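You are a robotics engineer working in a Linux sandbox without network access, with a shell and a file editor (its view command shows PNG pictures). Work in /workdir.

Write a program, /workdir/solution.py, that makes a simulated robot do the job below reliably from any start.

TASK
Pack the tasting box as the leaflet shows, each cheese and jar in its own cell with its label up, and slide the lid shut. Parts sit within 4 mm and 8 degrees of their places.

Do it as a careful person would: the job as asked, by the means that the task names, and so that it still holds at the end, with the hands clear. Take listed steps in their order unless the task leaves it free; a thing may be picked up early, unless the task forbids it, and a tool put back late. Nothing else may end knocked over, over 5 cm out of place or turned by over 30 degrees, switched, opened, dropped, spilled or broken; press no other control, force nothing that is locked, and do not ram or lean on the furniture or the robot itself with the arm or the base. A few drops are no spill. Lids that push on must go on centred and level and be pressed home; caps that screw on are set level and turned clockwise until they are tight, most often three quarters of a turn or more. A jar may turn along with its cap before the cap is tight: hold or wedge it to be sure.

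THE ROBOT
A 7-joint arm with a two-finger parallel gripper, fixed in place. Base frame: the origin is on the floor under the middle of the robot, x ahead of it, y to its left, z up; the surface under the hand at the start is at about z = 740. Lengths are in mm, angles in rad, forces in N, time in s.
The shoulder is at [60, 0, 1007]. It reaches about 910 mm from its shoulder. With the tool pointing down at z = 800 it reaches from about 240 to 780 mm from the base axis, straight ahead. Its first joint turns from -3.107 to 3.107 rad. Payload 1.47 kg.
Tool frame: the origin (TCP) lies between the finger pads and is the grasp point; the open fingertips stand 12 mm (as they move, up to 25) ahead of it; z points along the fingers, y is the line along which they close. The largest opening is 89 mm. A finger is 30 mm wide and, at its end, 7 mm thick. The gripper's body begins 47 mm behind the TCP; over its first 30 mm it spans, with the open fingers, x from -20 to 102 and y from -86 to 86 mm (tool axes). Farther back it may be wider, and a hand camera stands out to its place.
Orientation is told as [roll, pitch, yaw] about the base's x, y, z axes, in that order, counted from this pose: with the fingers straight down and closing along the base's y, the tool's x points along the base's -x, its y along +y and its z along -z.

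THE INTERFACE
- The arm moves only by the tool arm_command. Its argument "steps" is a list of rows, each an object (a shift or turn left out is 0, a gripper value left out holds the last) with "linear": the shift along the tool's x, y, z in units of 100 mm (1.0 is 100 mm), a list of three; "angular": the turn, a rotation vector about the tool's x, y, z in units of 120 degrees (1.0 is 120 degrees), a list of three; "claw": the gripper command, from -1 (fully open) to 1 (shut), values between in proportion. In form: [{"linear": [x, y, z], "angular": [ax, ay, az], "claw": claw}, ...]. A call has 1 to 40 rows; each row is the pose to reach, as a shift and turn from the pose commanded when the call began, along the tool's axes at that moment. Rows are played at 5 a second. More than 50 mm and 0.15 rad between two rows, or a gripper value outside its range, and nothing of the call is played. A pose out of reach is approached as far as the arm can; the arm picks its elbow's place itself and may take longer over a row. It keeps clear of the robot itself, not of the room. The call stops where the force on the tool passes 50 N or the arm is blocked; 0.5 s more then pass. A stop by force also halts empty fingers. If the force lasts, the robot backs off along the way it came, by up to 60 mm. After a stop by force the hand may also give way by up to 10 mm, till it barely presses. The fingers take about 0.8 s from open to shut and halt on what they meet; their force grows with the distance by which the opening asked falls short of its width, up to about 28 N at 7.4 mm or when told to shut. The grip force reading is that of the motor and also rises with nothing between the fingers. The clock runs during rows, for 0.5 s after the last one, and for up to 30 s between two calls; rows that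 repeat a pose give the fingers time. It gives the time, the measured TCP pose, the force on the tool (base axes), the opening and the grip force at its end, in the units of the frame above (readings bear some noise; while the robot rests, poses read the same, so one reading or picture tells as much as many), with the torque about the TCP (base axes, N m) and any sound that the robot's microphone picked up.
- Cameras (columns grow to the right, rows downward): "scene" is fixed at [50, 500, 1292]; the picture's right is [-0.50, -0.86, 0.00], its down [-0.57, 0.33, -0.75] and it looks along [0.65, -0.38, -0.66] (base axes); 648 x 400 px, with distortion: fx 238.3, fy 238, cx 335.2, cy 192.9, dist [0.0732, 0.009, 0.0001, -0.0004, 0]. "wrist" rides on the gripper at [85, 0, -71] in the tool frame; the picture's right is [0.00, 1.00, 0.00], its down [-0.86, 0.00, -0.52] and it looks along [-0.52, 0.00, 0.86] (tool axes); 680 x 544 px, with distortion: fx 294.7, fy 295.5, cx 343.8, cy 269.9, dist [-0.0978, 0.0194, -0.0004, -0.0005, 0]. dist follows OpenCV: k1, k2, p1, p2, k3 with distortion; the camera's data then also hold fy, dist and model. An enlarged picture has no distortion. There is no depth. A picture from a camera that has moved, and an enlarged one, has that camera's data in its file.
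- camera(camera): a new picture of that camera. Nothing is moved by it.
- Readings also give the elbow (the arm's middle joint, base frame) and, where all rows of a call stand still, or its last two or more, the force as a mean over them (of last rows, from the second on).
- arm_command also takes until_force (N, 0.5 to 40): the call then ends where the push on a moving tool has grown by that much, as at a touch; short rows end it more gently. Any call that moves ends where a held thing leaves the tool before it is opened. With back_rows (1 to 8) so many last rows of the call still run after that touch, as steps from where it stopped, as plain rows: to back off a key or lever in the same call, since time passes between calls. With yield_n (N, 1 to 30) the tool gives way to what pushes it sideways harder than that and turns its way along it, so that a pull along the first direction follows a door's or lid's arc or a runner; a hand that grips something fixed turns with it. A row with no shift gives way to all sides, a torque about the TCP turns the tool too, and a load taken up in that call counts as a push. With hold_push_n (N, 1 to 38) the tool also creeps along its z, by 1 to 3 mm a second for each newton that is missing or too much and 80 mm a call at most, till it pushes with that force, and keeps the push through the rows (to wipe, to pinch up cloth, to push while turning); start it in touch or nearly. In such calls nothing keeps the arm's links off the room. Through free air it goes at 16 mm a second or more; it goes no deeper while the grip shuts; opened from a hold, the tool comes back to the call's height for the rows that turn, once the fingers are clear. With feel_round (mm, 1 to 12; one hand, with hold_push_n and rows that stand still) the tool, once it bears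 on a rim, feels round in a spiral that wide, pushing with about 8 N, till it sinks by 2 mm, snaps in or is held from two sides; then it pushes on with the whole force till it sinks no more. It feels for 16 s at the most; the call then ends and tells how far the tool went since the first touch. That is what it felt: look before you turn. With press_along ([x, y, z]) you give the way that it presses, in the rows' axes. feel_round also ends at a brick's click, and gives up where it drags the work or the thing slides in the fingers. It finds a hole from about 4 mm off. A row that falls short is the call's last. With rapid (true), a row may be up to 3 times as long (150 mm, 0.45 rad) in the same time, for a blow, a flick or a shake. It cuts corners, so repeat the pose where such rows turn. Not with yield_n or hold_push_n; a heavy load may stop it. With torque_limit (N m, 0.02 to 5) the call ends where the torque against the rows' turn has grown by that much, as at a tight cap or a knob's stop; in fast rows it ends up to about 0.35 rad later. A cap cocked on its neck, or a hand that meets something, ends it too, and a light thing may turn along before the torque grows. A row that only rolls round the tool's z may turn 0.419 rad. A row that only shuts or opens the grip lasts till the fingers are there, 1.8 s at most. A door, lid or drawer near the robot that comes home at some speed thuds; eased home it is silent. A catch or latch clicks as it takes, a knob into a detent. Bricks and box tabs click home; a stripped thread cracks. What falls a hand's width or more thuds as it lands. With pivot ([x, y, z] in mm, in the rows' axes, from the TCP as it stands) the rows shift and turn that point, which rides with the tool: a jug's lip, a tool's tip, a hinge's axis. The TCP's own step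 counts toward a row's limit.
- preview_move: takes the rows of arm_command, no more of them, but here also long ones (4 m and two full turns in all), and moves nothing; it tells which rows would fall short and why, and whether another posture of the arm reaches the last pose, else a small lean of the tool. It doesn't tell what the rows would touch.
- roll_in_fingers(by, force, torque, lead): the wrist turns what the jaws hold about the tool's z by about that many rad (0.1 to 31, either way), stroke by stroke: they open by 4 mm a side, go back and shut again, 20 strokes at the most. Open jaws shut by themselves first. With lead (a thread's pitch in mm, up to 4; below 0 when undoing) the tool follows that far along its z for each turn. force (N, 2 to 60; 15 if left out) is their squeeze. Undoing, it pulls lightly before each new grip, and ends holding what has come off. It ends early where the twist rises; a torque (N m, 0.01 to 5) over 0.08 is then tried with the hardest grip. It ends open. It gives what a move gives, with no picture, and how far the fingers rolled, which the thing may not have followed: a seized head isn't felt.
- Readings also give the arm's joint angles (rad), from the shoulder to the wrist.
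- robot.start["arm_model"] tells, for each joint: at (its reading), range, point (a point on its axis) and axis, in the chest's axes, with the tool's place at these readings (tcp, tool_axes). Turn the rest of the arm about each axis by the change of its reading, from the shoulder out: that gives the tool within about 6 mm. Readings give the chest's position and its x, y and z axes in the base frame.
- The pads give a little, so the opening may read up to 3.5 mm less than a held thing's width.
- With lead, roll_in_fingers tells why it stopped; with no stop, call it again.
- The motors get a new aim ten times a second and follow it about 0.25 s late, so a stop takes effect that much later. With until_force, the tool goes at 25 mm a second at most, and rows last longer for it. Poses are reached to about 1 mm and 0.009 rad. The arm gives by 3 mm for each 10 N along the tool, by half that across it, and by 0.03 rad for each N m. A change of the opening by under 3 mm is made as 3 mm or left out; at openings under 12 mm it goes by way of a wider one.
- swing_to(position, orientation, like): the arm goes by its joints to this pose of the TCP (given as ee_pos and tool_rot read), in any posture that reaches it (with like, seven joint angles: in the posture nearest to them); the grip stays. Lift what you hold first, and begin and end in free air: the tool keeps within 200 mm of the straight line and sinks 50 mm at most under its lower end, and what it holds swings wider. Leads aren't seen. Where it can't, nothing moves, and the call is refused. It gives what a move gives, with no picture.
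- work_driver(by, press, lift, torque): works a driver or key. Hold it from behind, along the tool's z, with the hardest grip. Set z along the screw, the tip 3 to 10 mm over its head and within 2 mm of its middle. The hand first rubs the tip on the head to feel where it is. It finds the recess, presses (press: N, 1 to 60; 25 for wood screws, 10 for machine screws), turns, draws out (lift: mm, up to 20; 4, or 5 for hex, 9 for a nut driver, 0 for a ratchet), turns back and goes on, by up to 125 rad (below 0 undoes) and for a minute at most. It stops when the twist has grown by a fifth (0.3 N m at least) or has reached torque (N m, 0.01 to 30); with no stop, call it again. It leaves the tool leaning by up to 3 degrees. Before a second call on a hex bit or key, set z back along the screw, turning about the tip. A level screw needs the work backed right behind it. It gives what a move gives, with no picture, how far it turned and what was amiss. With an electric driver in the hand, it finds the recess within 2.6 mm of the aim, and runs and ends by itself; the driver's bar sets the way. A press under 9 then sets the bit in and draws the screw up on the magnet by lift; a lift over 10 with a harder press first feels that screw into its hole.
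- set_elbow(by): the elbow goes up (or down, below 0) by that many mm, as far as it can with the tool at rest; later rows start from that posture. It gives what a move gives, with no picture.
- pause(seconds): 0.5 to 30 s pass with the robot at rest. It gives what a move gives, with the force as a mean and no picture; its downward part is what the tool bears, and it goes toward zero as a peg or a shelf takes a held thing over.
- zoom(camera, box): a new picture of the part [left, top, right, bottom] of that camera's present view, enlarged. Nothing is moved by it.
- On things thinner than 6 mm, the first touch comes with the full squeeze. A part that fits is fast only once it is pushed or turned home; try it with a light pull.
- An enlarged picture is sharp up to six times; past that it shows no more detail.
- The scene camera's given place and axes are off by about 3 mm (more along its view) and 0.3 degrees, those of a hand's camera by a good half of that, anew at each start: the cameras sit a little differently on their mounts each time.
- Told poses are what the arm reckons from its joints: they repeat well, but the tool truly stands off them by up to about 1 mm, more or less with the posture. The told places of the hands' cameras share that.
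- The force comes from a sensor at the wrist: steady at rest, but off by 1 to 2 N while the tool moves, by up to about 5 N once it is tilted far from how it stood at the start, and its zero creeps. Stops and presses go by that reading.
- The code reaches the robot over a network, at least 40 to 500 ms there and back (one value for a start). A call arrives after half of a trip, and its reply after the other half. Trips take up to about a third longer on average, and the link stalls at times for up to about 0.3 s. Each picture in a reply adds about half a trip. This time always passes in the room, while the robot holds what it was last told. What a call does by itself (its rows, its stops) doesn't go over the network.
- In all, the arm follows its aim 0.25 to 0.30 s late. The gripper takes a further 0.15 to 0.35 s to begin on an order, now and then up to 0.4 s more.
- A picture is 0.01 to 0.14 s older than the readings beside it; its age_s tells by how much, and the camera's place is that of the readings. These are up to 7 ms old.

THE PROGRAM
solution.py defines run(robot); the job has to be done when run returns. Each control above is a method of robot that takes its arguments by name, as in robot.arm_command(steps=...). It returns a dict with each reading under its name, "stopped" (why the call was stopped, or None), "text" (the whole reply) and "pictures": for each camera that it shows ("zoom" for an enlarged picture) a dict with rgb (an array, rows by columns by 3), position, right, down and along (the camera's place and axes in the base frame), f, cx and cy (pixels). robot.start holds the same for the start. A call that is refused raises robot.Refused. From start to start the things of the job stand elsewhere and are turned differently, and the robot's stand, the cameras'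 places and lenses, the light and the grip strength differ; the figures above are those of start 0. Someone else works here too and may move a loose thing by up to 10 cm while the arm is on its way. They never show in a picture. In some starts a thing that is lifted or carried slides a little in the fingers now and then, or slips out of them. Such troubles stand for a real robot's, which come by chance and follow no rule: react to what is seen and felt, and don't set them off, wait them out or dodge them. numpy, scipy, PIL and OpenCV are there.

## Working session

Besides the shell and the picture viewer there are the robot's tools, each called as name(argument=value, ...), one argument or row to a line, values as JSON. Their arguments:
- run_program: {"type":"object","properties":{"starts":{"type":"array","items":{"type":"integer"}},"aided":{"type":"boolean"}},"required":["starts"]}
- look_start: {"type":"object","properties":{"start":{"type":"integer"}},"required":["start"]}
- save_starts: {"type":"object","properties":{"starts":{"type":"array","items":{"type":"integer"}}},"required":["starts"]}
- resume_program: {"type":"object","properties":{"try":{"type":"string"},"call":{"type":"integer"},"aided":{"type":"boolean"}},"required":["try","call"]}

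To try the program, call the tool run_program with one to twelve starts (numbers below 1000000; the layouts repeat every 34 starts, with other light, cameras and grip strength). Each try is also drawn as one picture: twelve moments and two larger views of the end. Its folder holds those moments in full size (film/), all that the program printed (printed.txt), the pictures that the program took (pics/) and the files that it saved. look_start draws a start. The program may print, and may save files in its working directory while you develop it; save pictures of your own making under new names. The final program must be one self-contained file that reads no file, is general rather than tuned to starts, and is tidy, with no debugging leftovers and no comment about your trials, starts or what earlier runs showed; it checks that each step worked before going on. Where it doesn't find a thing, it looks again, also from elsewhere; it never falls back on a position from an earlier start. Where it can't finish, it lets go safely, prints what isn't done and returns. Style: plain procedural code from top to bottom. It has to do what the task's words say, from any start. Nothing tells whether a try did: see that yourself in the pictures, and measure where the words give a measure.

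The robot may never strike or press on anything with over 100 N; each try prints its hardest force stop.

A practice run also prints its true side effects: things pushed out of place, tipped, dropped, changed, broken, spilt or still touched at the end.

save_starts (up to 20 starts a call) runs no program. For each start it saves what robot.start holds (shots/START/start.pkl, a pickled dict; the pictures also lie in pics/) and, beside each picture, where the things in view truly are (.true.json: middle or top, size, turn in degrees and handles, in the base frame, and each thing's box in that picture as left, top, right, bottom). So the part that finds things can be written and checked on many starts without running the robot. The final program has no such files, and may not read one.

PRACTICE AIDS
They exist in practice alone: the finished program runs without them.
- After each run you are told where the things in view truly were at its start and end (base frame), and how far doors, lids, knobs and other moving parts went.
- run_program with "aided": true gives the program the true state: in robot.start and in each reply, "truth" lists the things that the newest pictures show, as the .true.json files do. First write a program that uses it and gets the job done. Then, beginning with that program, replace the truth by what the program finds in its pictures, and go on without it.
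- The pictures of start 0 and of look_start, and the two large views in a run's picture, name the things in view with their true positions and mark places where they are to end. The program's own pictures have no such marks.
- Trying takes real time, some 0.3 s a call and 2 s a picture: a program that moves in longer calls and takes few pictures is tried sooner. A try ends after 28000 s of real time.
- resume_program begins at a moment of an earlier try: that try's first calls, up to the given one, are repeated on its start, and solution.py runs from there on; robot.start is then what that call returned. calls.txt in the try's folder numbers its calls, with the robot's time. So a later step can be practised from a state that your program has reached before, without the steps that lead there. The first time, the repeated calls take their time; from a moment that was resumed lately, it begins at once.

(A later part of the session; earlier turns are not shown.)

```bash
cd /workdir && cat dev/parts/c_see.py
```

```text
# ---------------------------------------------------------------- pictures

def told_camera(data):
    pose = shift(*data["position"])
    axes = np.column_stack([data["right"], data["down"], data["along"]])
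    pose[:3, :3] = Rotation.from_matrix(axes).as_matrix()
    return pose


def prepare(data, width):
    """A wrist picture without distortion, with its colour classes and the hand masked out."""
    rgb, centre = data["rgb"], np.array([data["cx"], data["cy"]])
    seen = np.ones(rgb.shape[:2], np.uint8)
    if "dist" in data:
        lens = np.array([[data["f"], 0, centre[0]], [0, data["fy"], centre[1]], [0, 0, 1]])
        centre = centre + 40
        ideal = np.array([[data["f"], 0, centre[0]], [0, data["f"], centre[1]], [0, 0, 1]])
        maps = cv2.initUndistortRectifyMap(lens, np.asarray(data["dist"], float), None, ideal,
                                           (rgb.shape[1] + 80, rgb.shape[0] + 80), cv2.CV_32FC1)
        rgb = cv2.remap(rgb, *maps, cv2.INTER_CUBIC, borderMode=cv2.BORDER_REPLICATE)
        seen = cv2.remap(seen, *maps, cv2.INTER_NEAREST)
    pic = {"rgb": cv2.GaussianBlur(rgb.astype(np.float32), (0, 0), 0.7), "f": data["f"], "centre": centre,
           "told": told_camera(data), "seen": seen}
    pic["tool"] = pic["told"] @ inv(rig["mount"])
    for slab in finger_slabs(width):
        blot(pic, apply(pic["tool"], corners(grown(slab, 2))))
    pic["class"] = colour_classes(pic)
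    return pic


def eye(pic):
    return pic["told"] @ rig["mount error"]


def project(pic, points, camera=None):
    local = apply(inv(eye(pic) if camera is None else camera), points)
    return local[..., :2] / np.maximum(local[..., 2:], 5.0) * pic["f"] + pic["centre"]


def blot(pic, points):
    """Mask out what a convex body with these corners covers."""
    outline = cv2.convexHull(project(pic, points).clip(-20000, 20000).astype(np.int32))
    cv2.fillConvexPoly(pic["seen"], outline, 0)


def without(pics, names):
    """Copies of the pictures in which these things are masked out."""
    copies = [dict(pic, seen=pic["seen"].copy()) for pic in pics]
    for pic, name in itertools.product(copies, names):
        if name in world:
            pose = pic["tool"] @ rig["in hand"] if name == rig["held"] else world[name]
            blot(pic, apply(pose, outer_points(name, 3)))
    return copies


def sample(image, pixels):
    pixels = np.asarray(pixels, np.float32)
    return cv2.remap(image, pixels[..., 0], pixels[..., 1], cv2.INTER_LINEAR)


def shade(pic, colour, pixels):
    return sample(pic["class"][colour], pixels) / np.float32(50)


def colour_classes(pic):
    """Soft masks in fiftieths, by hue, saturation and lightness, with the blue table as the reference."""
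    log = np.log(pic["rgb"].clip(0) + 12)
    tone = np.dstack([log[..., 0] - log[..., 1], log[..., 2] - log[..., 1], log.mean(2)])
    blueness = tone[..., 1] - tone[..., 0]
    table = (blueness > 0.12) & (blueness < 0.6) & (np.abs(tone[..., :2].sum(2)) < 0.12)
    table &= (tone[..., 2] > 4.5) & (pic["seen"] > 0)
    if table.mean() > 0.04:
        rig["table tones"] = rig.get("table tones", []) + [np.median(tone[table], axis=0)]
    reference = np.median(rig.get("table tones", [(-0.13, 0.11, 5.0)]), axis=0)
    if table.mean() > 0.04:
        reference[2] = rig["table tones"][-1][2]
    u, v, light = np.moveaxis((tone - reference - (0.12, -0.12, 0)).astype(np.float32), 2, 0)
    hue, strength = np.degrees(np.arctan2(v, u)), np.hypot(u, v)

    def band(low, high, soft):
        return ramp(hue, low - soft, low + soft) * ramp(hue, high + soft, high - soft)

    neutral = ramp(strength, 0.17, 0.11) * ramp(v - u, 0.19, 0.11)
    bare = ramp(v - u, 0.10, 0.18) * ramp(np.abs(u + v), 0.16, 0.08) * ramp(strength, 0.42, 0.32)
    classes = {
        "table": bare,
        "wood": band(-92, -54, 3) * ramp(strength, 0.08, 0.2) * ramp(strength, 0.75, 0.62),
        "brown": band(-54, -25, 3) * ramp(strength, 0.08, 0.24),
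        "red": band(-25, 15, 5) * ramp(strength, 0.25, 0.5),
        "yellow": band(-100, -66, 3) * ramp(strength, 0.36, 0.56),
        "green": band(-165, -108, 8) * ramp(strength, 0.12, 0.32),
        "purple": band(25, 85, 10) * ramp(strength, 0.08, 0.2),
        "black": neutral * ramp(light, -0.12, -0.35),
        "white": neutral * ramp(light, 0.15, 0.35),
        "paper": neutral * ramp(light, -0.1, 0.1),
        "light": 1.8 * light + 3.6,
        "pale": 1.5 * log[..., 2] - 3.5,
    }
    classes["solid"] = 1 - bare
    classes["foreign"] = np.maximum(1 - bare - classes["wood"] - classes["brown"], classes["yellow"])
    classes["striking"] = classes["foreign"] * (1 - neutral * ramp(light, -0.38, -0.25) * ramp(light, 0.3, 0.18))
    return {colour: (50 * mask).round().clip(0, 255).astype(np.uint8) for colour, mask in classes.items()}


# ---------------------------------------------------------------- fitting a shape to its edges

def outline_samples(shape, origin):
    """Points and tangents on the outline of a round thing seen from origin, and on its label if that shows."""
    skin = shape["skin"]
    ahead = unit(skin.mean(0) - origin)
    across = unit(np.cross(ahead, (0.61, 0.53, 0.59)))
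    local = (skin - origin) @ np.column_stack([across, np.cross(ahead, across), ahead])
    ring = skin[cv2.convexHull((1000 * local[:, :2] / local[:, 2:]).astype(np.float32), returnPoints=False).ravel()]
    points, tangents = along_edges(chain(*ring, ring[0]), 3.0)
    normals = unit(np.cross(tangents, points - origin))
    tangents *= np.sign(np.sum(normals * (points - skin.mean(0)), axis=1))[:, None]
    sides = np.tile([0, -1], (len(points), 1))
    if "label" in shape and origin[2] > shape["hull"][5] + 0.15 * np.linalg.norm(origin):
        label = shape["label"]
        return (np.vstack([points, label]), np.vstack([tangents, unit(np.cross(label, (0, 0, 1)))]),
                np.vstack([sides, np.tile([1, -1], (len(label), 1))]))
    return points, tangents, sides


def edge_samples(shape, origin):
    """Visible edge points, their tangents and the slab seen on either side (-1: background)."""
    if "skin" in shape:
        return outline_samples(shape, origin)
    points, tangents = shape["edges"]
    visible = ray_hits(origin, unit(points - origin), shape["slabs"]).min(1) > np.linalg.norm(points - origin, axis=1) - 1
    points, tangents = points[visible], tangents[visible]
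    normals = unit(np.cross(tangents, points - origin))
    sides = []
    for side in -0.4, 0.4:
        hits = ray_hits(origin, unit(points + side * normals - origin), shape["slabs"])
        sides.append(np.where(np.isfinite(hits.min(1)), hits.argmin(1), -1))
    return points, tangents, np.column_stack(sides)


def behind_box(pic, points):
    origin, points = apply(inv(world["box"]), eye(pic)[:3, 3]), apply(inv(world["box"]), points)
    walls = [grown(slab, 1.5) for slab in SHAPES["box"]["slabs"]]
    return ray_hits(origin, unit(points - origin), walls).min(1) < np.linalg.norm(points - origin, axis=1)


def match_edges(pic, shape, pose, reach, creases):
    """Look across each expected edge, up to reach mm away, for the change of colour that it should show."""
    origin = apply(inv(pose), eye(pic)[:3, 3])
    points, tangents, sides = edge_samples(shape, origin)
    names = np.array(shape["colours"] + [""])[sides]
    crease = names[:, 0] == names[:, 1]
    pixels = project(pic, apply(pose, points))
    along = unit(project(pic, apply(pose, points + tangents)) - pixels)
    out = project(pic, apply(pose, points + unit(np.cross(tangents, points - origin)))) - pixels
    normals = along[:, ::-1] * (1, -1)
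    scale = np.sum(out * normals, axis=1)
    normals, scale = normals * np.sign(scale)[:, None], np.maximum(np.abs(scale), 1e-3)
    keep = (sample(pic["seen"], pixels[None])[0] > 0) & (~crease | (creases and shape.get("creases", True)))
    if shape.get("small") and "box" in world:
        keep &= ~behind_box(pic, apply(pose, points))
    if keep.sum() < 3:
        return None
    points, names, crease, pixels, normals, scale = (a[keep] for a in (points, names, crease, pixels, normals, scale))
    half = int(np.ceil(max(reach * np.median(scale), 2))) + 3
    lines = pixels[:, None] + np.arange(-half, half + 1)[None, :, None] * normals[:, None]
    rgb = sample(pic["rgb"], lines)
    slope = np.linalg.norm(rgb[:, 4:-2] - rgb[:, 2:-4], axis=2) / (rgb[:, 3:-3].mean(2) + 30)
    step = np.zeros(lines.shape[:2], np.float32)
    for colour in set(shape["colours"]):
        step += shade(pic, colour, lines) * ((names[:, 0] == colour) * 1.0 - (names[:, 1] == colour))[:, None]
    change = np.clip(step[:, :-6] + step[:, 1:-5] - step[:, 5:-1] - step[:, 6:], 0, 2) / 2
    change[crease] = 1.0
    score = np.minimum(slope, 0.3 + 0.3 * slope) * ramp(change, 0.15, 0.7)
    score *= cv2.erode(sample(pic["seen"], lines), np.ones((1, 7)))[:, 3:-3]
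    offsets = np.arange(-half + 3, half - 2)
    best = np.argmax(score * (1 - 0.5 * (offsets / (half - 2)) ** 2), axis=1).clip(1, len(offsets) - 2)
    rows = np.arange(len(points))
    left, peak, right = (slope[rows, best + k] for k in (-1, 0, 1))
    offset = offsets[best] + np.clip(0.5 * (right - left) / np.maximum(2 * peak - left - right, 1e-6), -1, 1)
    found = score[rows, best] > 0.05
    telling = names[:, 0] == "pale" if "label" in shape else np.ones(len(points), bool)
    return {"pic": pic, "points": points[found], "pixels": (pixels + offset[:, None] * normals)[found],
            "normals": normals[found], "scale": scale[found], "telling": telling[found], "expected": telling.sum()}


def edge_errors(match, pose, camera=None):
    missed = project(match["pic"], apply(pose, match["points"]), camera) - match["pixels"]
    return np.sum(missed * match["normals"], axis=1) / match["scale"]


ON_TABLE = np.array([30, 30, 0.02, 1e-4, 1e-4, 0.3])  # how freely a fit may shift and turn a thing
FREE = np.array([30, 30, 30, 0.6, 0.6, 0.6])
LEVEL = np.array([30, 30, 30, 1e-4, 1e-4, 0.3])
SLID = np.array([30, 30, 30, 0.01, 0.01, 0.01])
LOOSE = np.array([30, 30, 10, 0.1, 0.1, 0.3])
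STANDING = np.array([30, 30, 0.02, 1e-4, 1e-4, 1e-4])


def freedom_at(name, pose):
    if name in GOODS and abs(tilt_of(pose) - np.pi / 2) > 0.8:
        return STANDING
    return LOOSE if name == "lid" and tilt_of(pose) > 0.001 else ON_TABLE


def best_of(fits):
    return max(fits, key=lambda result: result[1], default=(None, 0.0))


def shape_at(name, pose):
    """What to look for, by how and where the thing lies."""
    shape = dict(SHAPES[name]["fallen"] if fallen(name, pose) else SHAPES[name], small=name in PLAN)
    if shape["colours"] == ["solid"] and gap_to("box", middle_of(name, pose)) < 25:
        shape["colours"] = ["foreign"]
    elif shape["colours"] == ["solid"] and middle_of(name, pose)[2] > TABLE + 27:
        shape["colours"] = ["striking"]
    return shape


def fit(pics, name, start, freedom, reaches=(8, 4, 2, 1.2)):
    """The pose at which the thing's edges match the pictures, and the share of them that do."""
    step, matches = np.zeros(6), []
    for reach in reaches:
        pose = nudged(start, step)
        matches = [match_edges(pic, shape_at(name, pose), pose, reach, reach < 3) for pic in pics]
        matches = [match for match in matches if match]
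        if sum(len(match["points"]) for match in matches) < 8:
            return start, 0.0

        def errors(trial):
            misses = np.concatenate([edge_errors(match, nudged(start, trial)) for match in matches]) / (0.25 * reach)
            return np.concatenate([np.sign(misses) * np.sqrt(np.log1p(misses ** 2)), trial / freedom])

        step = least_squares(errors, step, x_scale=np.minimum(freedom, [1, 1, 1, 0.01, 0.01, 0.01]), max_nfev=12).x
    pose = nudged(start, step)
    good = sum(np.sum((np.abs(edge_errors(m, pose)) < 0.5 + 0.7 / m["scale"]) & m["telling"]) for m in matches)
    return pose, good / max(sum(match["expected"] for match in matches), 20)


def along_stripe(pic, pose):
    """A cheese's pose, turned as little as will put its axes in step with the stripe on its label."""
    points = np.vstack([circle(radius, 40) for radius in (7.5, 9, 10.5)])
    light = shade(pic, "pale", project(pic, apply(pose, points))[None])[0]
    angle = np.angle(np.sum(light * np.exp(2j * np.arctan2(points[:, 1], points[:, 0])))) / 2
    return pose @ turn(z=wrap(8 * angle) / 8)


def top_mark(pics, name, pose):
    """How plainly a jar's cap or a cheese's label shows at the top end of this pose; little if that end is hidden."""
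    colour, radius, height = GOODS[name]
    marks = []
    for pic in pics:
        def mean(kind, points):
            return shade(pic, kind, project(pic, apply(pose, points))[None]).mean()

        origin, band = apply(inv(pose), eye(pic)[:3, 3]), circle(radius, height - 5)
        facing = origin[2] > height + 0.2 * np.linalg.norm(origin)
        band = band[np.sum(unit(band * (1, 1, 0)) * unit(origin - band), axis=1) > 0.3]
        if sample(pic["seen"], project(pic, apply(pose, circle(radius, height)))[None]).mean() < 0.7:
            continue
        if "jar" in name and (facing or len(band)):
            marks.append(mean("paper" if colour == "white" else colour, circle(17, height) if facing else band))
        elif facing:
            marks.append(mean("pale", circle(8.5, height)) - mean("pale", circle(17, height)))
    return np.mean(marks) if marks else 0.25


def fit_fallen(pics, name, starts, freedom=None):
    """Fit a cheese or jar that lies or stands on its head, and tell its ends apart."""
    fits = [fit(pics, name, start, freedom_at(name, start) if freedom is None else freedom, (14, 8, 4, 2)) for start in starts]
    pose, quality = best_of(fits)
    return max(pose, upended(name, pose), key=lambda way: top_mark(pics, name, way)), quality


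def fallen_poses(name, middle):
    """A cheese or jar on its head, and on its side in several directions."""
    attitudes = [turn(y=np.pi)] + [turn(z=yaw) @ turn(y=np.pi / 2) for yaw in np.arange(6) * np.pi / 6]
    levels = [GOODS[name][2] / 2 - 23] + [0] * 6
    return [shift(*middle) @ shift(z=level) @ attitude @ shift(z=-GOODS[name][2] / 2) for attitude, level in zip(attitudes, levels)]


# ---------------------------------------------------------------- finding things on the table

CELL = 3.0  # mm per cell of a map


def map_grid(middle, half):
    steps = np.arange(-half, half + 1, CELL)
    return np.dstack(np.meshgrid(middle[0] + steps, middle[1] + steps))


def class_maps(pics, grid, colour, height):
    """For each picture, a colour class laid out on the plane at this height, NaN where not seen."""
    points = np.dstack([grid, np.full(grid.shape[:2], TABLE + height)])
    maps = []
    for pic in pics:
        pixels = project(pic, points)
        maps.append(np.where(sample(pic["seen"], pixels) > 0, shade(pic, colour, pixels), np.nan))
    return np.array(maps, np.float32)


def mean_map(pics, grid, colour, height, unseen=0.0):
    maps = class_maps(pics, grid, colour, height)
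    count = np.isfinite(maps).sum(0)
    return np.where(count > 0, np.nansum(maps, axis=0) / np.maximum(count, 1), unseen).astype(np.float32)


def mean_over(image, region, size, yaw=0.0):
    """At each cell, the mean of a map over region(x, y), which is turned by yaw."""
    steps = np.arange(-int(size / CELL), int(size / CELL) + 1) * CELL
    x, y = np.meshgrid(steps, steps)
    kernel = region(x * np.cos(yaw) + y * np.sin(yaw), y * np.cos(yaw) - x * np.sin(yaw)).astype(np.float32)
    return cv2.filter2D(image, -1, kernel / kernel.sum(), borderType=cv2.BORDER_CONSTANT)


def ring(inner, outer):
    return lambda x, y: (np.hypot(x, y) >= inner) & (np.hypot(x, y) <= outer)


def patch(x0, x1, y0, y1):
    return lambda x, y: (x >= x0) & (x <= x1) & (y >= y0) & (y <= y1)


def frame(length, width, inner, outer):
    def region(x, y):
        outside = np.maximum(np.abs(x) - length / 2, np.abs(y) - width / 2)
        return (outside >= inner) & (outside <= outer)
    return region


def peaks(grid, score_at, yaws, count, spread):
    """The best few (score, x, y, yaw), at least spread apart."""
    best, best_yaw, found = np.full(grid.shape[:2], -9.0), np.zeros(grid.shape[:2]), []
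    for yaw in yaws:
        score = score_at(yaw)
        best_yaw[score > best] = yaw
        best = np.maximum(best, score)
    for _ in range(count):
        cell = np.unravel_index(best.argmax(), best.shape)
        found.append((best[cell], *grid[cell], best_yaw[cell]))
        best[np.linalg.norm(grid - grid[cell], axis=2) < spread] = -9
    return found


def on_table(pics, grid, inner, outer):
    """How surely each cell lies on the work table, by its outline and a ring round the cell, and not far out of reach."""
    table, inside = mean_map(pics, grid, "table", 0), np.zeros(grid.shape[:2], np.uint8)
    bare = cv2.findNonZero(cv2.morphologyEx((table > 0.5).astype(np.uint8), cv2.MORPH_OPEN, np.ones((7, 7), np.uint8)))
    if bare is not None:
        cv2.fillConvexPoly(inside, cv2.convexHull(bare), 1)
    near = np.linalg.norm(grid - SHOULDER[:2], axis=2) < 950
    return inside * near * ramp(mean_over(table, ring(inner, outer), outer), 0.05, 0.25)


def box_guesses(pics, grid):
    wood = np.minimum(mean_map(pics, grid, "wood", 0, 0.5), mean_map(pics, grid, "wood", RIM, 0.5))
    backed = on_table(pics, grid, 125, 170)

    def score(yaw):
        return backed * (mean_over(wood, frame(200, 140, -12, 0), 140, yaw)
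                         - mean_over(wood, frame(200, 140, 0, 12), 140, yaw))

    guesses = [flat_pose(x, y, TABLE, yaw + flip) for s, x, y, yaw in peaks(grid, score, np.arange(0, np.pi, 0.07), 2, 40)
               for flip in (0, np.pi) if s > 0.25]
    return [guess for guess in guesses if "box" not in world or angle_between(guess, world["box"]) < 2.4]


def lid_guesses(pics, grid):
    wood, brown = mean_map(pics, grid, "wood", 16, 0.4), mean_map(pics, grid, "brown", 28, 0.2)
    backed = on_table(pics, grid, 120, 160)

    def score(yaw):
        return backed * (mean_over(wood, patch(-95, 78, -65, 65), 135, yaw)
                         - mean_over(wood, frame(191, 130, 2, 14), 135, yaw)
                         + 0.5 * mean_over(brown, patch(78, 97, -59, 59), 135, yaw))

    return [flat_pose(x, y, TABLE + lift, yaw) for s, x, y, yaw in peaks(grid, score, np.arange(0, 2 * np.pi, 0.09), 2, 40)
            for lift in (2, 13) if s > 0.5]


def divider_guesses(pics, grid):
    backed, guesses = on_table(pics, grid, 70, 120), []
    for height, half, attitude in (28, 4, shift(z=6)), (4, 14, shift(z=2) @ turn(y=np.pi / 2) @ shift(z=-15)):
        brown = mean_map(pics, grid, "brown", height)
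        timber = brown + mean_map(pics, grid, "wood", height)

        def score(yaw):
            return backed * (mean_over(brown, patch(-half, half, -60, 60), 90, yaw)
                             - mean_over(timber, frame(2 * half + 2, 122, 10, 18), 90, yaw))

        guesses += [flat_pose(x, y, TABLE, yaw) @ attitude
                    for s, x, y, yaw in peaks(grid, score, np.arange(0, np.pi, 0.06), 3, 45) if s > 0.15 + 0.04 * (half - 4)]
    return guesses


def leaflet_guesses(pics, grid):
    paper, table = mean_map(pics, grid, "paper", 3, 0.2), mean_map(pics, grid, "table", 3, 0.3)
    bare = mean_map(pics, grid, "table", 3)

    def score(yaw):
        return (mean_over(paper, patch(-210, 210, 0, 14), 240, yaw) * mean_over(table, patch(-210, 210, -18, 0), 240, yaw)
                - mean_over(bare, patch(-210, 210, 6, 60), 240, yaw)
                - 0.25 * mean_over(paper, lambda x, y: patch(212, 235, -10, 14)(np.abs(x), y), 240, yaw))

    return [flat_pose(x, y, TABLE, yaw) @ SHEET for s, x, y, yaw in peaks(grid, score, np.arange(0, 2 * np.pi, 0.05), 6, 40)
            if s > 0]


def goods_guesses(pics, grid, name):
    colour, radius, height = GOODS[name]
    own = mean_map(pics, grid, colour, height - 3)
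    score = mean_over(own, ring(14, radius - 1), 60) - 0.7 * mean_over(own, ring(radius + 12, radius + 26), 60)
    score *= on_table(pics, grid, 35, 70)
    return [shift(x, y, TABLE) for s, x, y, _ in peaks(grid, lambda yaw: score, [0], 3, 40) if s > 0.25]


def find_fallen(pics, name, middle, half):
    """Search for a cheese or jar that may have tumbled."""
    grid = map_grid(middle, half)
    solid, colour = mean_map(pics, grid, "solid", 23), GOODS[name][0]
    own = mean_map(pics, grid, "paper" if colour == "white" else colour, 23)
    score = mean_over(solid, ring(0, 22), 60) - 0.6 * mean_over(solid, ring(36, 50), 60)
    score *= on_table(pics, grid, 35, 70) * (0.6 + 0.4 * ramp(mean_over(own, ring(0, 30), 60), 0.02, 0.15))
    fits = [fit_fallen(pics, name, fallen_poses(name, (x, y, TABLE + 23))) for s, x, y, _ in peaks(grid, lambda yaw: score, [0], 3, 30) if s > 0.3]
    fits = [(pose, quality) for pose, quality in fits if "jar" in name
            or mean_map(pics, map_grid(middle_of(name, pose), 12), colour, 23).mean() > 0.3]
    return best_of(fits)


def find(pics, name, middle, half):
    """Search a square of the table for a thing; gives its pose and how well it fits, or None."""
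    grid = map_grid(middle, half)
    if name in GOODS:
        guesses, freedom = goods_guesses(pics, grid, name), STANDING
    elif name in DIVIDERS:
        guesses, freedom = divider_guesses(pics, grid), ON_TABLE
    else:
        guess, freedom = {"box": (box_guesses, ON_TABLE), "lid": (lid_guesses, LOOSE),
                          "leaflet": (leaflet_guesses, ON_TABLE)}[name]
        guesses = guess(pics, grid)
    fits = [fit(pics, name, guess, freedom, (14, 8, 4, 2)) for guess in guesses]
    if name in GOODS and name in rig["lost"] and max([0] + [quality for pose, quality in fits]) < 0.7:
        fits += [(pose, quality) for pose, quality in [find_fallen(pics, name, middle, half)] if quality > 0.45]
    return best_of(fits)


# ---------------------------------------------------------------- finding what has been dropped

def rested(name, pose):
    """A fitted pose, made exactly level if it nearly is, and set on the table or the box's floor if it nearly touches."""
    if name == "lid" and in_grooves(pose):
        x, y, z = apply(inv(world["box"]) @ pose, (HANDLE_X, 0, 0))
        return world["box"] @ shift(x - HANDLE_X, y, np.clip(z, SILL - 4, SILL))
    axis, middle = pose[:3, np.abs(pose[2, :3]).argmax()], middle_of(name, pose)
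    lean, ground = np.cross(axis * np.sign(axis[2]), (0, 0, 1)), TABLE + FLOOR * (gap_to("box", middle) < 0)
    if name == "lid" or name in GOODS and abs(pose[2, 2]) < 0.9 or np.linalg.norm(lean) > (0.5 if middle[2] < ground + 4 else 0.07):
        return pose
    pose = shift(*middle) @ turn(*unit(lean) * np.arcsin(np.linalg.norm(lean))) @ shift(*-middle) @ pose
    lowest = apply(pose, outer_points(name))[:, 2].min() - ground
    return raised(pose, -lowest) if lowest < 2.5 else pose


def fit_any_way(pics, name, middle, base, freedom):
    """Fit a cheese or jar that may stand on a base at about this height, or lean or lie about this middle."""
    standing = fit(pics, name, shift(*middle[:2], base), freedom, (14, 8, 4, 2))
    leaning = best_of(fit(pics, name, shift(*middle) @ turn(z=yaw) @ turn(y=0.5) @ turn(z=-yaw) @ shift(z=-20), FREE, (14, 8, 4, 2))
                      for yaw in np.arange(4) * np.pi / 2)
    lying = fit_fallen(pics, name, fallen_poses(name, middle), FREE)
    note(f"any way {np.round(middle)} standing {standing[1]:.2f} leaning {leaning[1]:.2f} lying {lying[1]:.2f}")
    if standing[1] > max(0.5, leaning[1] - 0.15):
        return standing
    return leaning if leaning[1] > max(0.55, lying[1] - 0.1) else lying


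def find_in_box(pics, name):
    """Search the box for a cheese or jar, which may be in a cell or on top of other parts."""
    grid, spots = map_grid(world["box"][:2, 3], 130), []
    inside = gap_to("box", np.dstack([grid, np.full(grid.shape[:2], TABLE + 33)])) < -12
    for height in 38, 52, 70:
        score = mean_over(mean_map(pics, grid, "foreign", height, 0.3), ring(0, 22), 30) * inside
        spots += [(s, x, y, TABLE + height - 10) for s, x, y, _ in peaks(grid, lambda yaw: score, [0], 1, 30)]
    score, *middle = max(spots)
    return fit_any_way(pics, name, middle, TABLE + FLOOR, STANDING) if score > 0.5 else (None, 0.0)


def find_perched(pics, name, middle, half):
    """Search for a cheese or jar that has come to rest on the lid or on one of the grey stands."""
    grid = map_grid(middle, half)
    striking = mean_map(pics, grid, "striking", 38)
    score = mean_over(striking, ring(0, 20), 60) - 0.6 * mean_over(striking, ring(36, 50), 60)
    score *= on_table(pics, grid, 70, 140)
    return best_of(fit_any_way(pics, name, (x, y, TABLE + 34), TABLE + 12, LEVEL)
                   for s, x, y, _ in peaks(grid, lambda yaw: score, [0], 2, 40) if s > 0.35)


def brown_bars(pics, middle, half):
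    """Frames in the middle of the longish brown things that the pictures agree on, with y along them."""
    grid, heights = map_grid(middle, half), np.arange(2, 100, CELL)
    maps = np.array([class_maps(pics, grid, "brown", height) for height in heights])
    votes, seen = (np.nan_to_num(maps) > 0.35).sum(1), np.isfinite(maps).sum(1)
    labels, _ = ndimage.label(ndimage.binary_dilation((votes >= 2) & (votes >= 0.7 * seen)))
    frames = []
    for label in 1 + np.argsort(-np.bincount(labels.ravel())[1:])[:5]:
        level, row, column = np.nonzero(labels == label)
        points = np.column_stack([grid[row, column], TABLE + heights[level]])
        along = np.linalg.eigh(np.cov((points * (1, 1, 0.3)).T))[1][:, 2] * (1, 1, 1 / 0.3)
        along, across = unit(along), unit(np.cross(along, (0, 0, 1)))
        if 45 < np.ptp(points @ along) < 190:
            frames.append(shift(*points.mean(0)))
            frames[-1][:3, :3] = np.column_stack([across, along, np.cross(across, along)])
    return frames[:3]


def notch_mark(pics, pose):
    """How plainly a divider's notch shows at the bottom edge of this pose."""
    notch = apply(pose, [(x, 0, z) for x in (-2, 2) for z in (3, 6, 9, 12)])
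    return -np.mean([shade(pic, "brown", project(pic, notch)[None]) for pic in pics])


def find_plate(pics, name, middle):
    """Search for a divider, or for the lid by its handle, however it lies; a divider most likely lies flat."""
    if name == "lid":
        ways = [turn(z=yaw) @ turn(y=pitch) @ shift(-HANDLE_X, 0, -12) for yaw in (0, np.pi) for pitch in (-0.35, 0, 0.35)]
    else:
        ways = [turn(y=roll) @ shift(z=-15) for roll in np.pi * np.array([0, 0.25, 0.5, 0.75])]
    pose, quality = best_of(fit(pics, name, bar @ way, FREE, (14, 14, 8, 4, 2))
                            for bar in brown_bars(pics, middle, 260) for way in ways)
    if name == "lid" or pose is None:
        return pose, quality
    lying = flat_pose(*middle_of(name, pose), np.arctan2(-pose[0, 1], pose[1, 1])) @ ways[2]
    flat = fit(pics, name, lying, LEVEL, (8, 4, 2))
    if flat[1] > quality - 0.05:
        pose, quality = flat
    return max(pose, upended(name, pose), key=lambda way: notch_mark(pics, way)), quality
```

```bash
cd /workdir && cat dev/parts/d_look.py dev/parts/f_box.py dev/parts/z_run.py dev/note.py dev/leaf.py
```

```text
# ---------------------------------------------------------------- looking

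def photo():
    return prepare(call("camera", camera="wrist")["pictures"]["wrist"], opening())


def photo_of(name):
    """A wrist picture, enlarged to take in a thing and a margin round it."""
    lens = rig["lens"]
    local = apply(inv(tool() @ rig["mount"]) @ world[name], corners(grown(SHAPES[name]["hull"], 12)))
    ideal = (local[:, :2] / np.maximum(local[:, 2:], 10)).clip(-1.4, 1.4)
    bent = ideal * (1 + lens["dist"][0] * np.sum(ideal ** 2, axis=1, keepdims=True))
    pixels, size = bent * lens["f"] + (lens["cx"], lens["cy"]), np.array(lens["rgb"].shape[1::-1])
    half = max(np.max(np.ptp(pixels, axis=0) / size) * 0.5 + 0.02, 0.1) * size
    if half[0] > 0.42 * size[0]:
        return photo()
    middle = np.clip((pixels.min(0) + pixels.max(0)) / 2, half, size - half)
    box = [int(round(v)) for v in (*(middle - half), *(middle + half))]
    return prepare(call("zoom", camera="wrist", box=box)["pictures"]["zoom"], opening())


def survey_view(bearing, radius):
    travel(from_polar([radius, bearing, 1200, 0, 0, -0.49]))
    return without([photo()], [rig["held"]])[0]


def table_from(pics, bearing, way):
    """How plainly the pictures show table within reach, at this bearing or a little farther on."""
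    grid = np.array([[from_polar([r, bearing + b * way, 0, 0, 0, 0])[:2, 3] for r in range(350, 800, 15)]
                     for b in np.linspace(-0.05, 0.4, 18)])
    return mean_map(pics, grid, "table", 0, 0.28).reshape(3, -1).mean(1).max()


def survey(attempt=0):
    """Pictures from high above, over all of the table that the arm can reach; each attempt looks from elsewhere."""
    first, radius = polar(tool())[1] + 0.27 * attempt, 370 + 40 * attempt
    pics = [survey_view(first, radius)]
    for way in 1, -1:
        bearing = first + 0.55 * way
        while abs(bearing) < 2.6 and table_from(pics, bearing, way) > 0.25 - 0.1 * attempt:
            pics.append(survey_view(bearing, radius))
            bearing += 0.55 * way
    return pics


def table_middle(pics):
    grid = map_grid(SHOULDER, 900)[::8, ::8]
    table = grid[mean_map(pics, grid, "table", 0) > 0.5]
    if len(table) == 0:
        raise RuntimeError("no table is in sight")
    return table.mean(0)


def look_round(needed):
    """Find anew whatever lies about on the table, from other places too if need be; gives the needed things not seen."""
    for attempt in range(3):
        pics, found = survey(attempt), []
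        rig["survey"] = without(pics, ["box"])
        for name in sorted(["box", "leaflet", "lid", *PLAN], key=lambda name: name in rig["lost"]):
            if name in rig["packed"] or name in world and in_box(name) and name not in rig["lost"]:
                continue
            pose, quality, rest = None, 0.0, without(pics, found + rig["packed"])
            if name in world and name not in rig["lost"]:
                pose, quality = fit(rest, name, world[name], freedom_at(name, world[name]))
            if quality < 0.55:
                pose, quality = best_of([(pose, quality), find(rest, name, table_middle(pics), 750)])
            note(f"found {name} {quality:.2f}", pose) if quality < 0.45 else 0
            if quality > (0.27 if name in needed else 0.5):
                found.append(name)
                put(name, pose)
        missing = [name for name in needed if name not in found]
        if not missing:
            break
    return missing


def put(name, pose):
    """Note where a thing is; what has been packed goes along with the box."""
    if name == "box":
        for part in rig["packed"]:
            world[part] = pose @ inv(world["box"]) @ world[part]
    world[name] = pose


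def in_box(name):
    return name != "box" and gap_to("box", middle_of(name, world[name])) < 0


def on_rim():
    lid = inv(world["box"]) @ world["lid"]
    return rig["held"] != "lid" and np.hypot(*lid[:2, 3]) < 70 and abs(lid[2, 3] - RIM) < 4 and tilt_of(lid) < 0.04


def in_grooves(pose):
    """Judged by the handle, which hangs a little low while the lid is far out."""
    lid = inv(world["box"]) @ pose
    x, y, z = apply(lid, (HANDLE_X, 0, 0))
    return 80 < x < 270 and abs(y) < 6 and -10 < z - SILL < 5 and abs(yaw_of(lid)) < 0.08 and tilt_of(lid) < 0.2


def slid(pics, name):
    """A long thing's pose and how well it fits, given that it may be off along its length, which its long edges don't show."""
    half = np.array(SHAPES[name]["hull"][1:4:2])
    steps = np.arange(-1.7, 1.7, 12 / half.max())[:, None] * half * (half == half.max())
    return best_of(fit(pics, name, world[name] @ shift(*step), freedom_at(name, world[name])) for step in steps)


def lid_in_box(pics):
    """The lid's pose and how well its handle fits, if that shows in line with the grooves."""
    pose, quality = best_of(fit(pics, "handle", world["box"] @ shift(x, 0, SILL), ON_TABLE) for x in range(4, 160, 12))
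    x, y, _ = apply(inv(world["box"]) @ pose, (HANDLE_X, 0, 0))
    note(f"lid q {quality:.2f}", inv(world["box"]) @ pose)
    if quality < 0.4 or abs(y) > 3 or angle_between(pose, world["box"]) > 0.05:
        return None, 0.0
    return world["box"] @ shift(x - HANDLE_X, 0, SILL), quality


def spot(name, pics):
    """Measure a thing in these pictures; gives whether they show it about where it was."""
    tumbled = name in GOODS and fallen(name, world[name])
    if name == "box":
        pics = without(pics, [*rig["packed"], rig["held"], "lid" if on_rim() else None])
    if tumbled:
        pose, quality = fit_fallen(pics, name, [world[name]])
    else:
        pose, quality = fit(pics, name, world[name], freedom_at(name, world[name]))
    if "cheese" in name and not tumbled:
        pose = along_stripe(pics[-1], pose)
    if name not in GOODS and 0.3 < quality < (0.85 if name in DIVIDERS else 0.62):
        other = slid(pics, name)
        note(f"slid {name} {quality:.2f} -> {other[1]:.2f} by {apart(pose, other[0]):.0f}")
        pose, quality = other if other[1] > quality + 0.12 else (pose, quality)
    note(f"spot {name} q {quality:.2f} moved {apart(pose, world[name]):.1f}", pose) if quality < 0.6 or apart(pose, world[name]) > 2.5 else 0
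    seen = quality > (0.36 if tumbled else 0.45)
    if seen:
        put(name, pose)
    return seen


def search_nearby(name, height):
    """Look round a thing's last place, in the box as well; gives its likeliest pose and how well that fits."""
    pics, middle = look_about(name, height), middle_of(name, world[name])[:2]
    others = set(world) - {name}
    if name == "box":
        return find(without(pics, others - set(rig["packed"])), name, middle, 300)
    clear = pics if name == "lid" else without(pics, ["lid"])
    if gap_to("box", middle_of(name, world[name])) < 100 and not spot("box", clear):
        pose, quality = find(clear, "box", world["box"][:2, 3], 240)
        note(f"box nearby q {quality:.2f}", pose)
        if quality > 0.45:
            put("box", pose)
    pose, quality = lid_in_box(pics) if name == "lid" else (None, 0.0)
    if quality > 0.5:
        return pose, quality
    if name in GOODS:
        fits = [find(without(pics, others), name, middle, 300)]
        if fits[0][1] < 0.7:
            fits.append(find_in_box(without(pics, others & set(GOODS)), name))
        if best_of(fits)[1] < 0.6:
            fits.append(find_perched(without(pics, others - {"lid"}), name, middle, 300))
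    else:
        fits = [find_plate(without(pics, others - {"box"}), name, middle)]
    pose, quality = best_of(fits)
    note(f"nearby {name} q {quality:.2f}", pose)
    return (None, 0.0) if pose is None else (rested(name, pose), quality)


def find_again(name):
    """Look for a thing that isn't where it was: nearby first, then all over the table."""
    rig["lost"].add(name)
    pose, quality = search_nearby(name, 210)
    if quality < 0.5:
        look_round([name])
        pose, quality = best_of([(pose, quality), search_nearby(name, 240)])
    if quality < 0.3:
        raise RuntimeError(f"the {name} is not to be seen")
    put(name, pose)
    rig["lost"].discard(name)
    rig["blocked"] = []


def views_of(name, height):
    """Poses above a thing, or leaning towards it if it is far, that the arm can take; the last joint's turn rising."""
    radius, bearing = polar(shift(*middle_of(name, world[name])) @ DOWN)[:2]
    lean = np.arctan(max(radius - 620, 0) / height)
    poses = [from_polar([np.clip(radius, 280, 620), bearing, TABLE + height, twist, 0, -lean])
             for twist in np.linspace(-2.4, 2.4, 13)]
    return [pose for pose in poses if clearance(apply(pose, hand_points(FULL_OPEN))) > 25] or views_of(name, height + 40)


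def views_all_round(name, height):
    poses = views_of(name, height)
    poses = [poses[k] for k in np.unique(np.linspace(0, len(poses) - 1, 4).round().astype(int))]
    return poses[::-1] if polar(tool())[3] > 0 else poses


def look_about(name, height):
    """Pictures from several sides of the place where a thing was last."""
    pics = []
    for pose in views_all_round(name, height):
        travel(pose)
        open_wide()
        pics.append(photo())
    return without(pics, [rig["held"]])


def view_box():
    """Measure the box from above, finding it again if need be. Gives the picture."""
    for _ in range(5):
        travel(min(views_of("box", 215), key=lambda pose: angle_between(pose, tool())))
        before, pic = world["box"], photo_of("box")
        if not spot("box", [pic]):
            find_again("box")
        elif apart(before, world["box"]) < 8:
            return pic
    raise RuntimeError("the box can't be measured")


def check_open_end(pic):
    """Turn the box's frame round if the picture shows its low end at the other side."""
    ways = [fit([pic], "box", world["box"] @ turn(z=flip), LOOSE, (4, 2, 1.2))[1] for flip in (0, np.pi)]
    note(f"ends {ways[0]:.2f} {ways[1]:.2f}") if ways[0] < ways[1] + 0.08 else 0
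    if ways[1] > ways[0]:
        world["box"] = world["box"] @ turn(z=np.pi)


def sight_box_all_round():
    """The box's corners as the camera sees them from four sides; None if the box moved meanwhile."""
    check_open_end(view_box())
    sightings = []
    for pose in views_all_round("box", 250):
        travel(pose)
        before, pic = world["box"], photo_of("box")
        if not spot("box", [pic]) or apart(before, world["box"]) > 7:
            return None
        free, _ = fit([pic], "box", world["box"], LOOSE, (4, 2, 1.2))
        sightings.append((pic["told"], apply(inv(eye(pic)) @ free, corners(SHAPES["box"]["hull"]))))
    return sightings


def calibrate():
    """Learn how the wrist camera really sits on its mount."""
    sightings = sight_box_all_round() or sight_box_all_round() or sight_box_all_round()
    if not sightings:
        raise RuntimeError("the box can't be measured from all sides")

    def errors(x):
        mount, box = nudged(np.eye(4), x[:6]), nudged(world["box"], x[6:])
        target = apply(box, corners(SHAPES["box"]["hull"]))
        misses = [(apply(told @ mount, seen) - target).ravel() for told, seen in sightings]
        return np.concatenate([*misses, x / [1.5, 1.5, 1.5, 0.002, 0.002, 0.002, 9, 9, 0.2, 0.002, 0.002, 0.1]])

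    world["box"][2, 3] = TABLE
    result = least_squares(errors, np.zeros(12), x_scale=[1, 1, 1, 0.01, 0.01, 0.01] * 2)
    note(f"calibrated {result.x[:3].round(1).tolist()} rms {np.std(result.fun[:-12]):.2f} n {len(sightings)}")
    rig["mount error"] = nudged(np.eye(4), result.x[:6])
    world["box"] = nudged(world["box"], result.x[6:] * (1, 1, 0, 0, 0, 1))


def room_map(mover):
    """A grid over the table and each cell's distance from all that is neither bare table nor the thing to be moved."""
    grid = map_grid(world["box"][:2, 3], 660)
    points = np.dstack([grid, np.full(grid.shape[:2], TABLE + 10)])
    maps = class_maps(rig["survey"], grid, "table", 0)
    bare = np.nan_to_num(maps).max(0) > 0.3
    bare |= ~np.isfinite(maps).any(0) & (gap_to("box", points) < 80)
    bare |= gap_to(mover, points) < 10
    bare = cv2.morphologyEx(cv2.medianBlur(bare.astype(np.uint8), 3), cv2.MORPH_OPEN, np.ones((7, 7), np.uint8))
    for name in set(world) - {mover, *rig["packed"]}:
        bare[(gap_to(name, points) < 2) & (gap_to(mover, points) > 9)] = 0  # it may be drawn away from what it touches
    return grid, cv2.distanceTransform(np.pad(bare, 1), cv2.DIST_L2, 5)[1:-1, 1:-1] * CELL


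def room_at(room, points):
    grid, distances = room
    cells = ((points[..., :2] - grid[0, 0]) / CELL).round().astype(int).clip(0, len(grid) - 1)
    return distances[cells[..., 1], cells[..., 0]]


# ---------------------------------------------------------------- making room round the box

def stances(name):
    """The two ways for the upright hand to stand over a part's place, seen from the place.

    At a corner cell the fingers close across its diagonal and stand off towards the middle of the box.
    """
    if "cheese" not in name:
        return [turn(z=yaw) for yaw in (np.pi / 2, -np.pi / 2)]
    inward = np.arctan2(*-np.sign(PLAN[name][::-1]))
    return [turn(z=inward) @ shift(OFF_CENTRE) @ turn(z=flip) for flip in (0, np.pi)]


def spare(poses):
    """How much room the hand has to spare at these poses, against its reach and the leaflet."""
    reach = min(reach_margin(pose) for pose in poses)
    if reach < 0:
        return reach
    points = hand_points(60)
    return min(reach, min(gap_to("leaflet", apply(pose, points)).min() for pose in poses) - 6)


def cell_spare(box, name, stance):
    return spare([box @ shift(*PLAN[name], z) @ stance @ DOWN for z in (60, 140)])


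def best_stance(name):
    return max(stances(name), key=lambda stance: min(cell_spare(world["box"], name, stance), 20)
               - abs(polar(world["box"] @ stance @ DOWN)[3]))


def runway_spare(box, yaw):
    """The same for the way of the lid's handle, from outside to shut."""
    poses = [box @ upright(x, y, z, yaw) for x, y, z in ((290, 12, 80), (290, 12, 115), (190, 0, 80), (85, 0, 80), (60, 0, 150))]
    lid = apply(box, surface_points((-125, 300, -80, 85, 50, 90), 30))
    return min(spare(poses), gap_to("leaflet", lid).min() + 10)


def box_suits(box, for_lid, margin):
    if for_lid:
        return any(runway_spare(box, yaw) > margin for yaw in (np.pi / 2, -np.pi / 2))
    return all(any(cell_spare(box, name, stance) > margin for stance in stances(name)) for name in reversed(PLAN))


def plan_drag(room, for_lid, margin):
    """The least move over bare table that brings the box to a suitable place: a grasp and the box's poses on the way."""
    start, rim = world["box"], surface_points((-100, 100, -70, 70, 0, 0), 9)
    rim = rim[(np.abs(rim[:, 0]) == 100) | (np.abs(rim[:, 1]) == 70)]
    holds = [hold for hold in grasps("box", [0]) if spare([start @ hold, raised(start @ hold, 40)]) > 0]
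    moves = itertools.product(range(-320, 321, 20), range(-320, 321, 20), np.radians(range(-180, 181, 10)))
    for x, y, yaw in sorted(moves, key=lambda move: np.hypot(*move[:2]) + 110 * abs(move[2])):
        goal = nudged(start, (x, y, 0, 0, 0, yaw))
        if room_at(room, apply(goal, rim)).min() < 12 or not box_suits(goal, for_lid, margin):
            continue
        for corner in (0.5, 0.5), (1, 0), (0, 1):
            shares = np.vstack([np.linspace((0, 0), corner, 30), np.linspace(corner, (1, 1), 30)])
            way = [nudged(start, (a * x, a * y, 0, 0, 0, b * yaw)) for a, b in shares]
            if all(room_at(room, apply(pose, rim)).min() > 4 for pose in way):
                for hold in holds:
                    if spare([pose @ hold for pose in way[::-3]]) > 0:
                        return hold, way[::-3][::-1]
    return None


def make_room(for_lid):
    """Draw the box along the table by a wall, if the arm can't reach its cells or slide its lid where it stands."""
    for _ in range(4):
        if box_suits(world["box"], for_lid, 4):
            return
        look_round(["box"])
        rig["survey"] += without([view_box()], ["box"])
        room, start = room_map("box"), world["box"]
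        plan = plan_drag(room, for_lid, 25) or plan_drag(room, for_lid, 8)
        if plan is None:
            break
        hold, way = plan
        note("drag", inv(start) @ way[-1])
        if not take("box", lambda: hold):
            break
        if apart(start, world["box"]) < 8:
            route([raised(tool_for(pose), 0.7) for pose in way], 8, 2)
        let_go(flat_pose(*held_pose()[:2, 3], TABLE, yaw_of(held_pose())))
        view_box()
    if not box_suits(world["box"], for_lid, 0):
        raise RuntimeError("the box can't be brought to where there is room to work")


# ---------------------------------------------------------------- the job

def begin(robot):
    rig.clear()
    world.clear()
    rig.update(robot=robot, now=robot.start, lens=robot.start["pictures"]["wrist"], held=None, packed=[], lost=set(), blocked=[], jams=0)
    rig.update({"aim": tool(), "mount": inv(tool()) @ told_camera(rig["lens"]), "mount error": np.eye(4)})
    line(raised(tool(), max(TABLE + 410 - tool()[2, 3], 0)), 40, 0)


def stand_clear():
    """Set down whatever is held and raise the hand."""
    if rig["held"] not in (None, "box"):
        try:
            set_on_table(held_pose())
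        except RuntimeError:
            line(raised(tool(), -250), 5, until_force=3)
    if still_held():
        let_go(held_pose())
    line(above(tool(), max(TABLE + 260 - tool()[2, 3], 0)), 25)


def run(robot):
    begin(robot)
    amiss, shut = [], False
    try:
        missing = look_round(["box", "leaflet", "lid", *PLAN])
        if missing:
            raise RuntimeError("not to be seen: " + ", ".join(missing))
        calibrate()
        for name in PLAN:
            pack(name)
        amiss = put_right()
        shut_lid()
        shut = True
    except (RuntimeError, robot.Refused) as trouble:
        print(f"Stopped: {trouble}.")
    stand_clear()
    undone = [f"the {name} is not in its place" for name in PLAN if name in amiss or name not in rig["packed"]]
    undone += [] if shut else ["the lid is not shut"]
    print("Not done: " + "; ".join(undone) + "." if undone else "The box is packed and shut.")
import pickle
def note(t='',pose=None):
    r=rig['now']; print(f"[{r['clock']:.0f}]",t,'' if pose is None else (pose[:3,3].round(1).tolist(),np.degrees(Rotation.from_matrix(pose[:3,:3]).as_euler('xyz')).round(2).tolist()),'|F',*r['wrist_force'],'T',*r['wrist_torque'],'w',r['gripper_width'],r['finger_force'],(r['stopped'] or '')[:60],[l for l in r['text'].split('\n') if 'sound' in l or 'hear' in l] or '')

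_print=print
LOG=[]
def print(*a): LOG.append(' '.join(str(x) for x in a))
_run=run
def run(robot):
    try: _run(robot)
    except Exception:
        import traceback; LOG.append('CRASH '+traceback.format_exc()[-900:])
    open('log.txt','w').write('\n'.join(LOG)+'\n')
    _print(*[l.split('|F')[0][:900 if 'CRASH' in l else 110] for l in LOG if any(k in l for k in('LOST','FAILED','done','CRASH','Stopped','is packed'))],sep='\n')
_calibrate=calibrate
def calibrate():
    X,Z=np.meshgrid(np.arange(-210,210,1.0),np.arange(297,0,-1.0)); P=apply(world['leaflet'],np.dstack([X,0*X,Z]))
    pics=rig['survey']
    out=np.zeros(X.shape+(3,),np.float32)
    for p in sorted(pics,key=lambda p:sample(p['seen'],project(p,P)).mean()):
        m=sample(p['seen'],project(p,P))>0; out[m]=sample(p['rgb'],project(p,P))[m]
    cv2.imwrite('leaf.png',out[...,::-1].clip(0,255).astype('uint8'))
    _calibrate()
_shut=shut_lid
def shut_lid():
    pic=view_box(); cv2.imwrite('packed.png',pic['rgb'][...,::-1].clip(0,255).astype('uint8'))
    e=[]
    for n in PLAN:
        o=inv(place_of(n))@world[n]; e.append(round(float(np.hypot(*o[:2,3]) if n in GOODS else np.degrees(wrap(2*yaw_of(o))/2)),1))
    print('done packing',e)
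    _shut()
```

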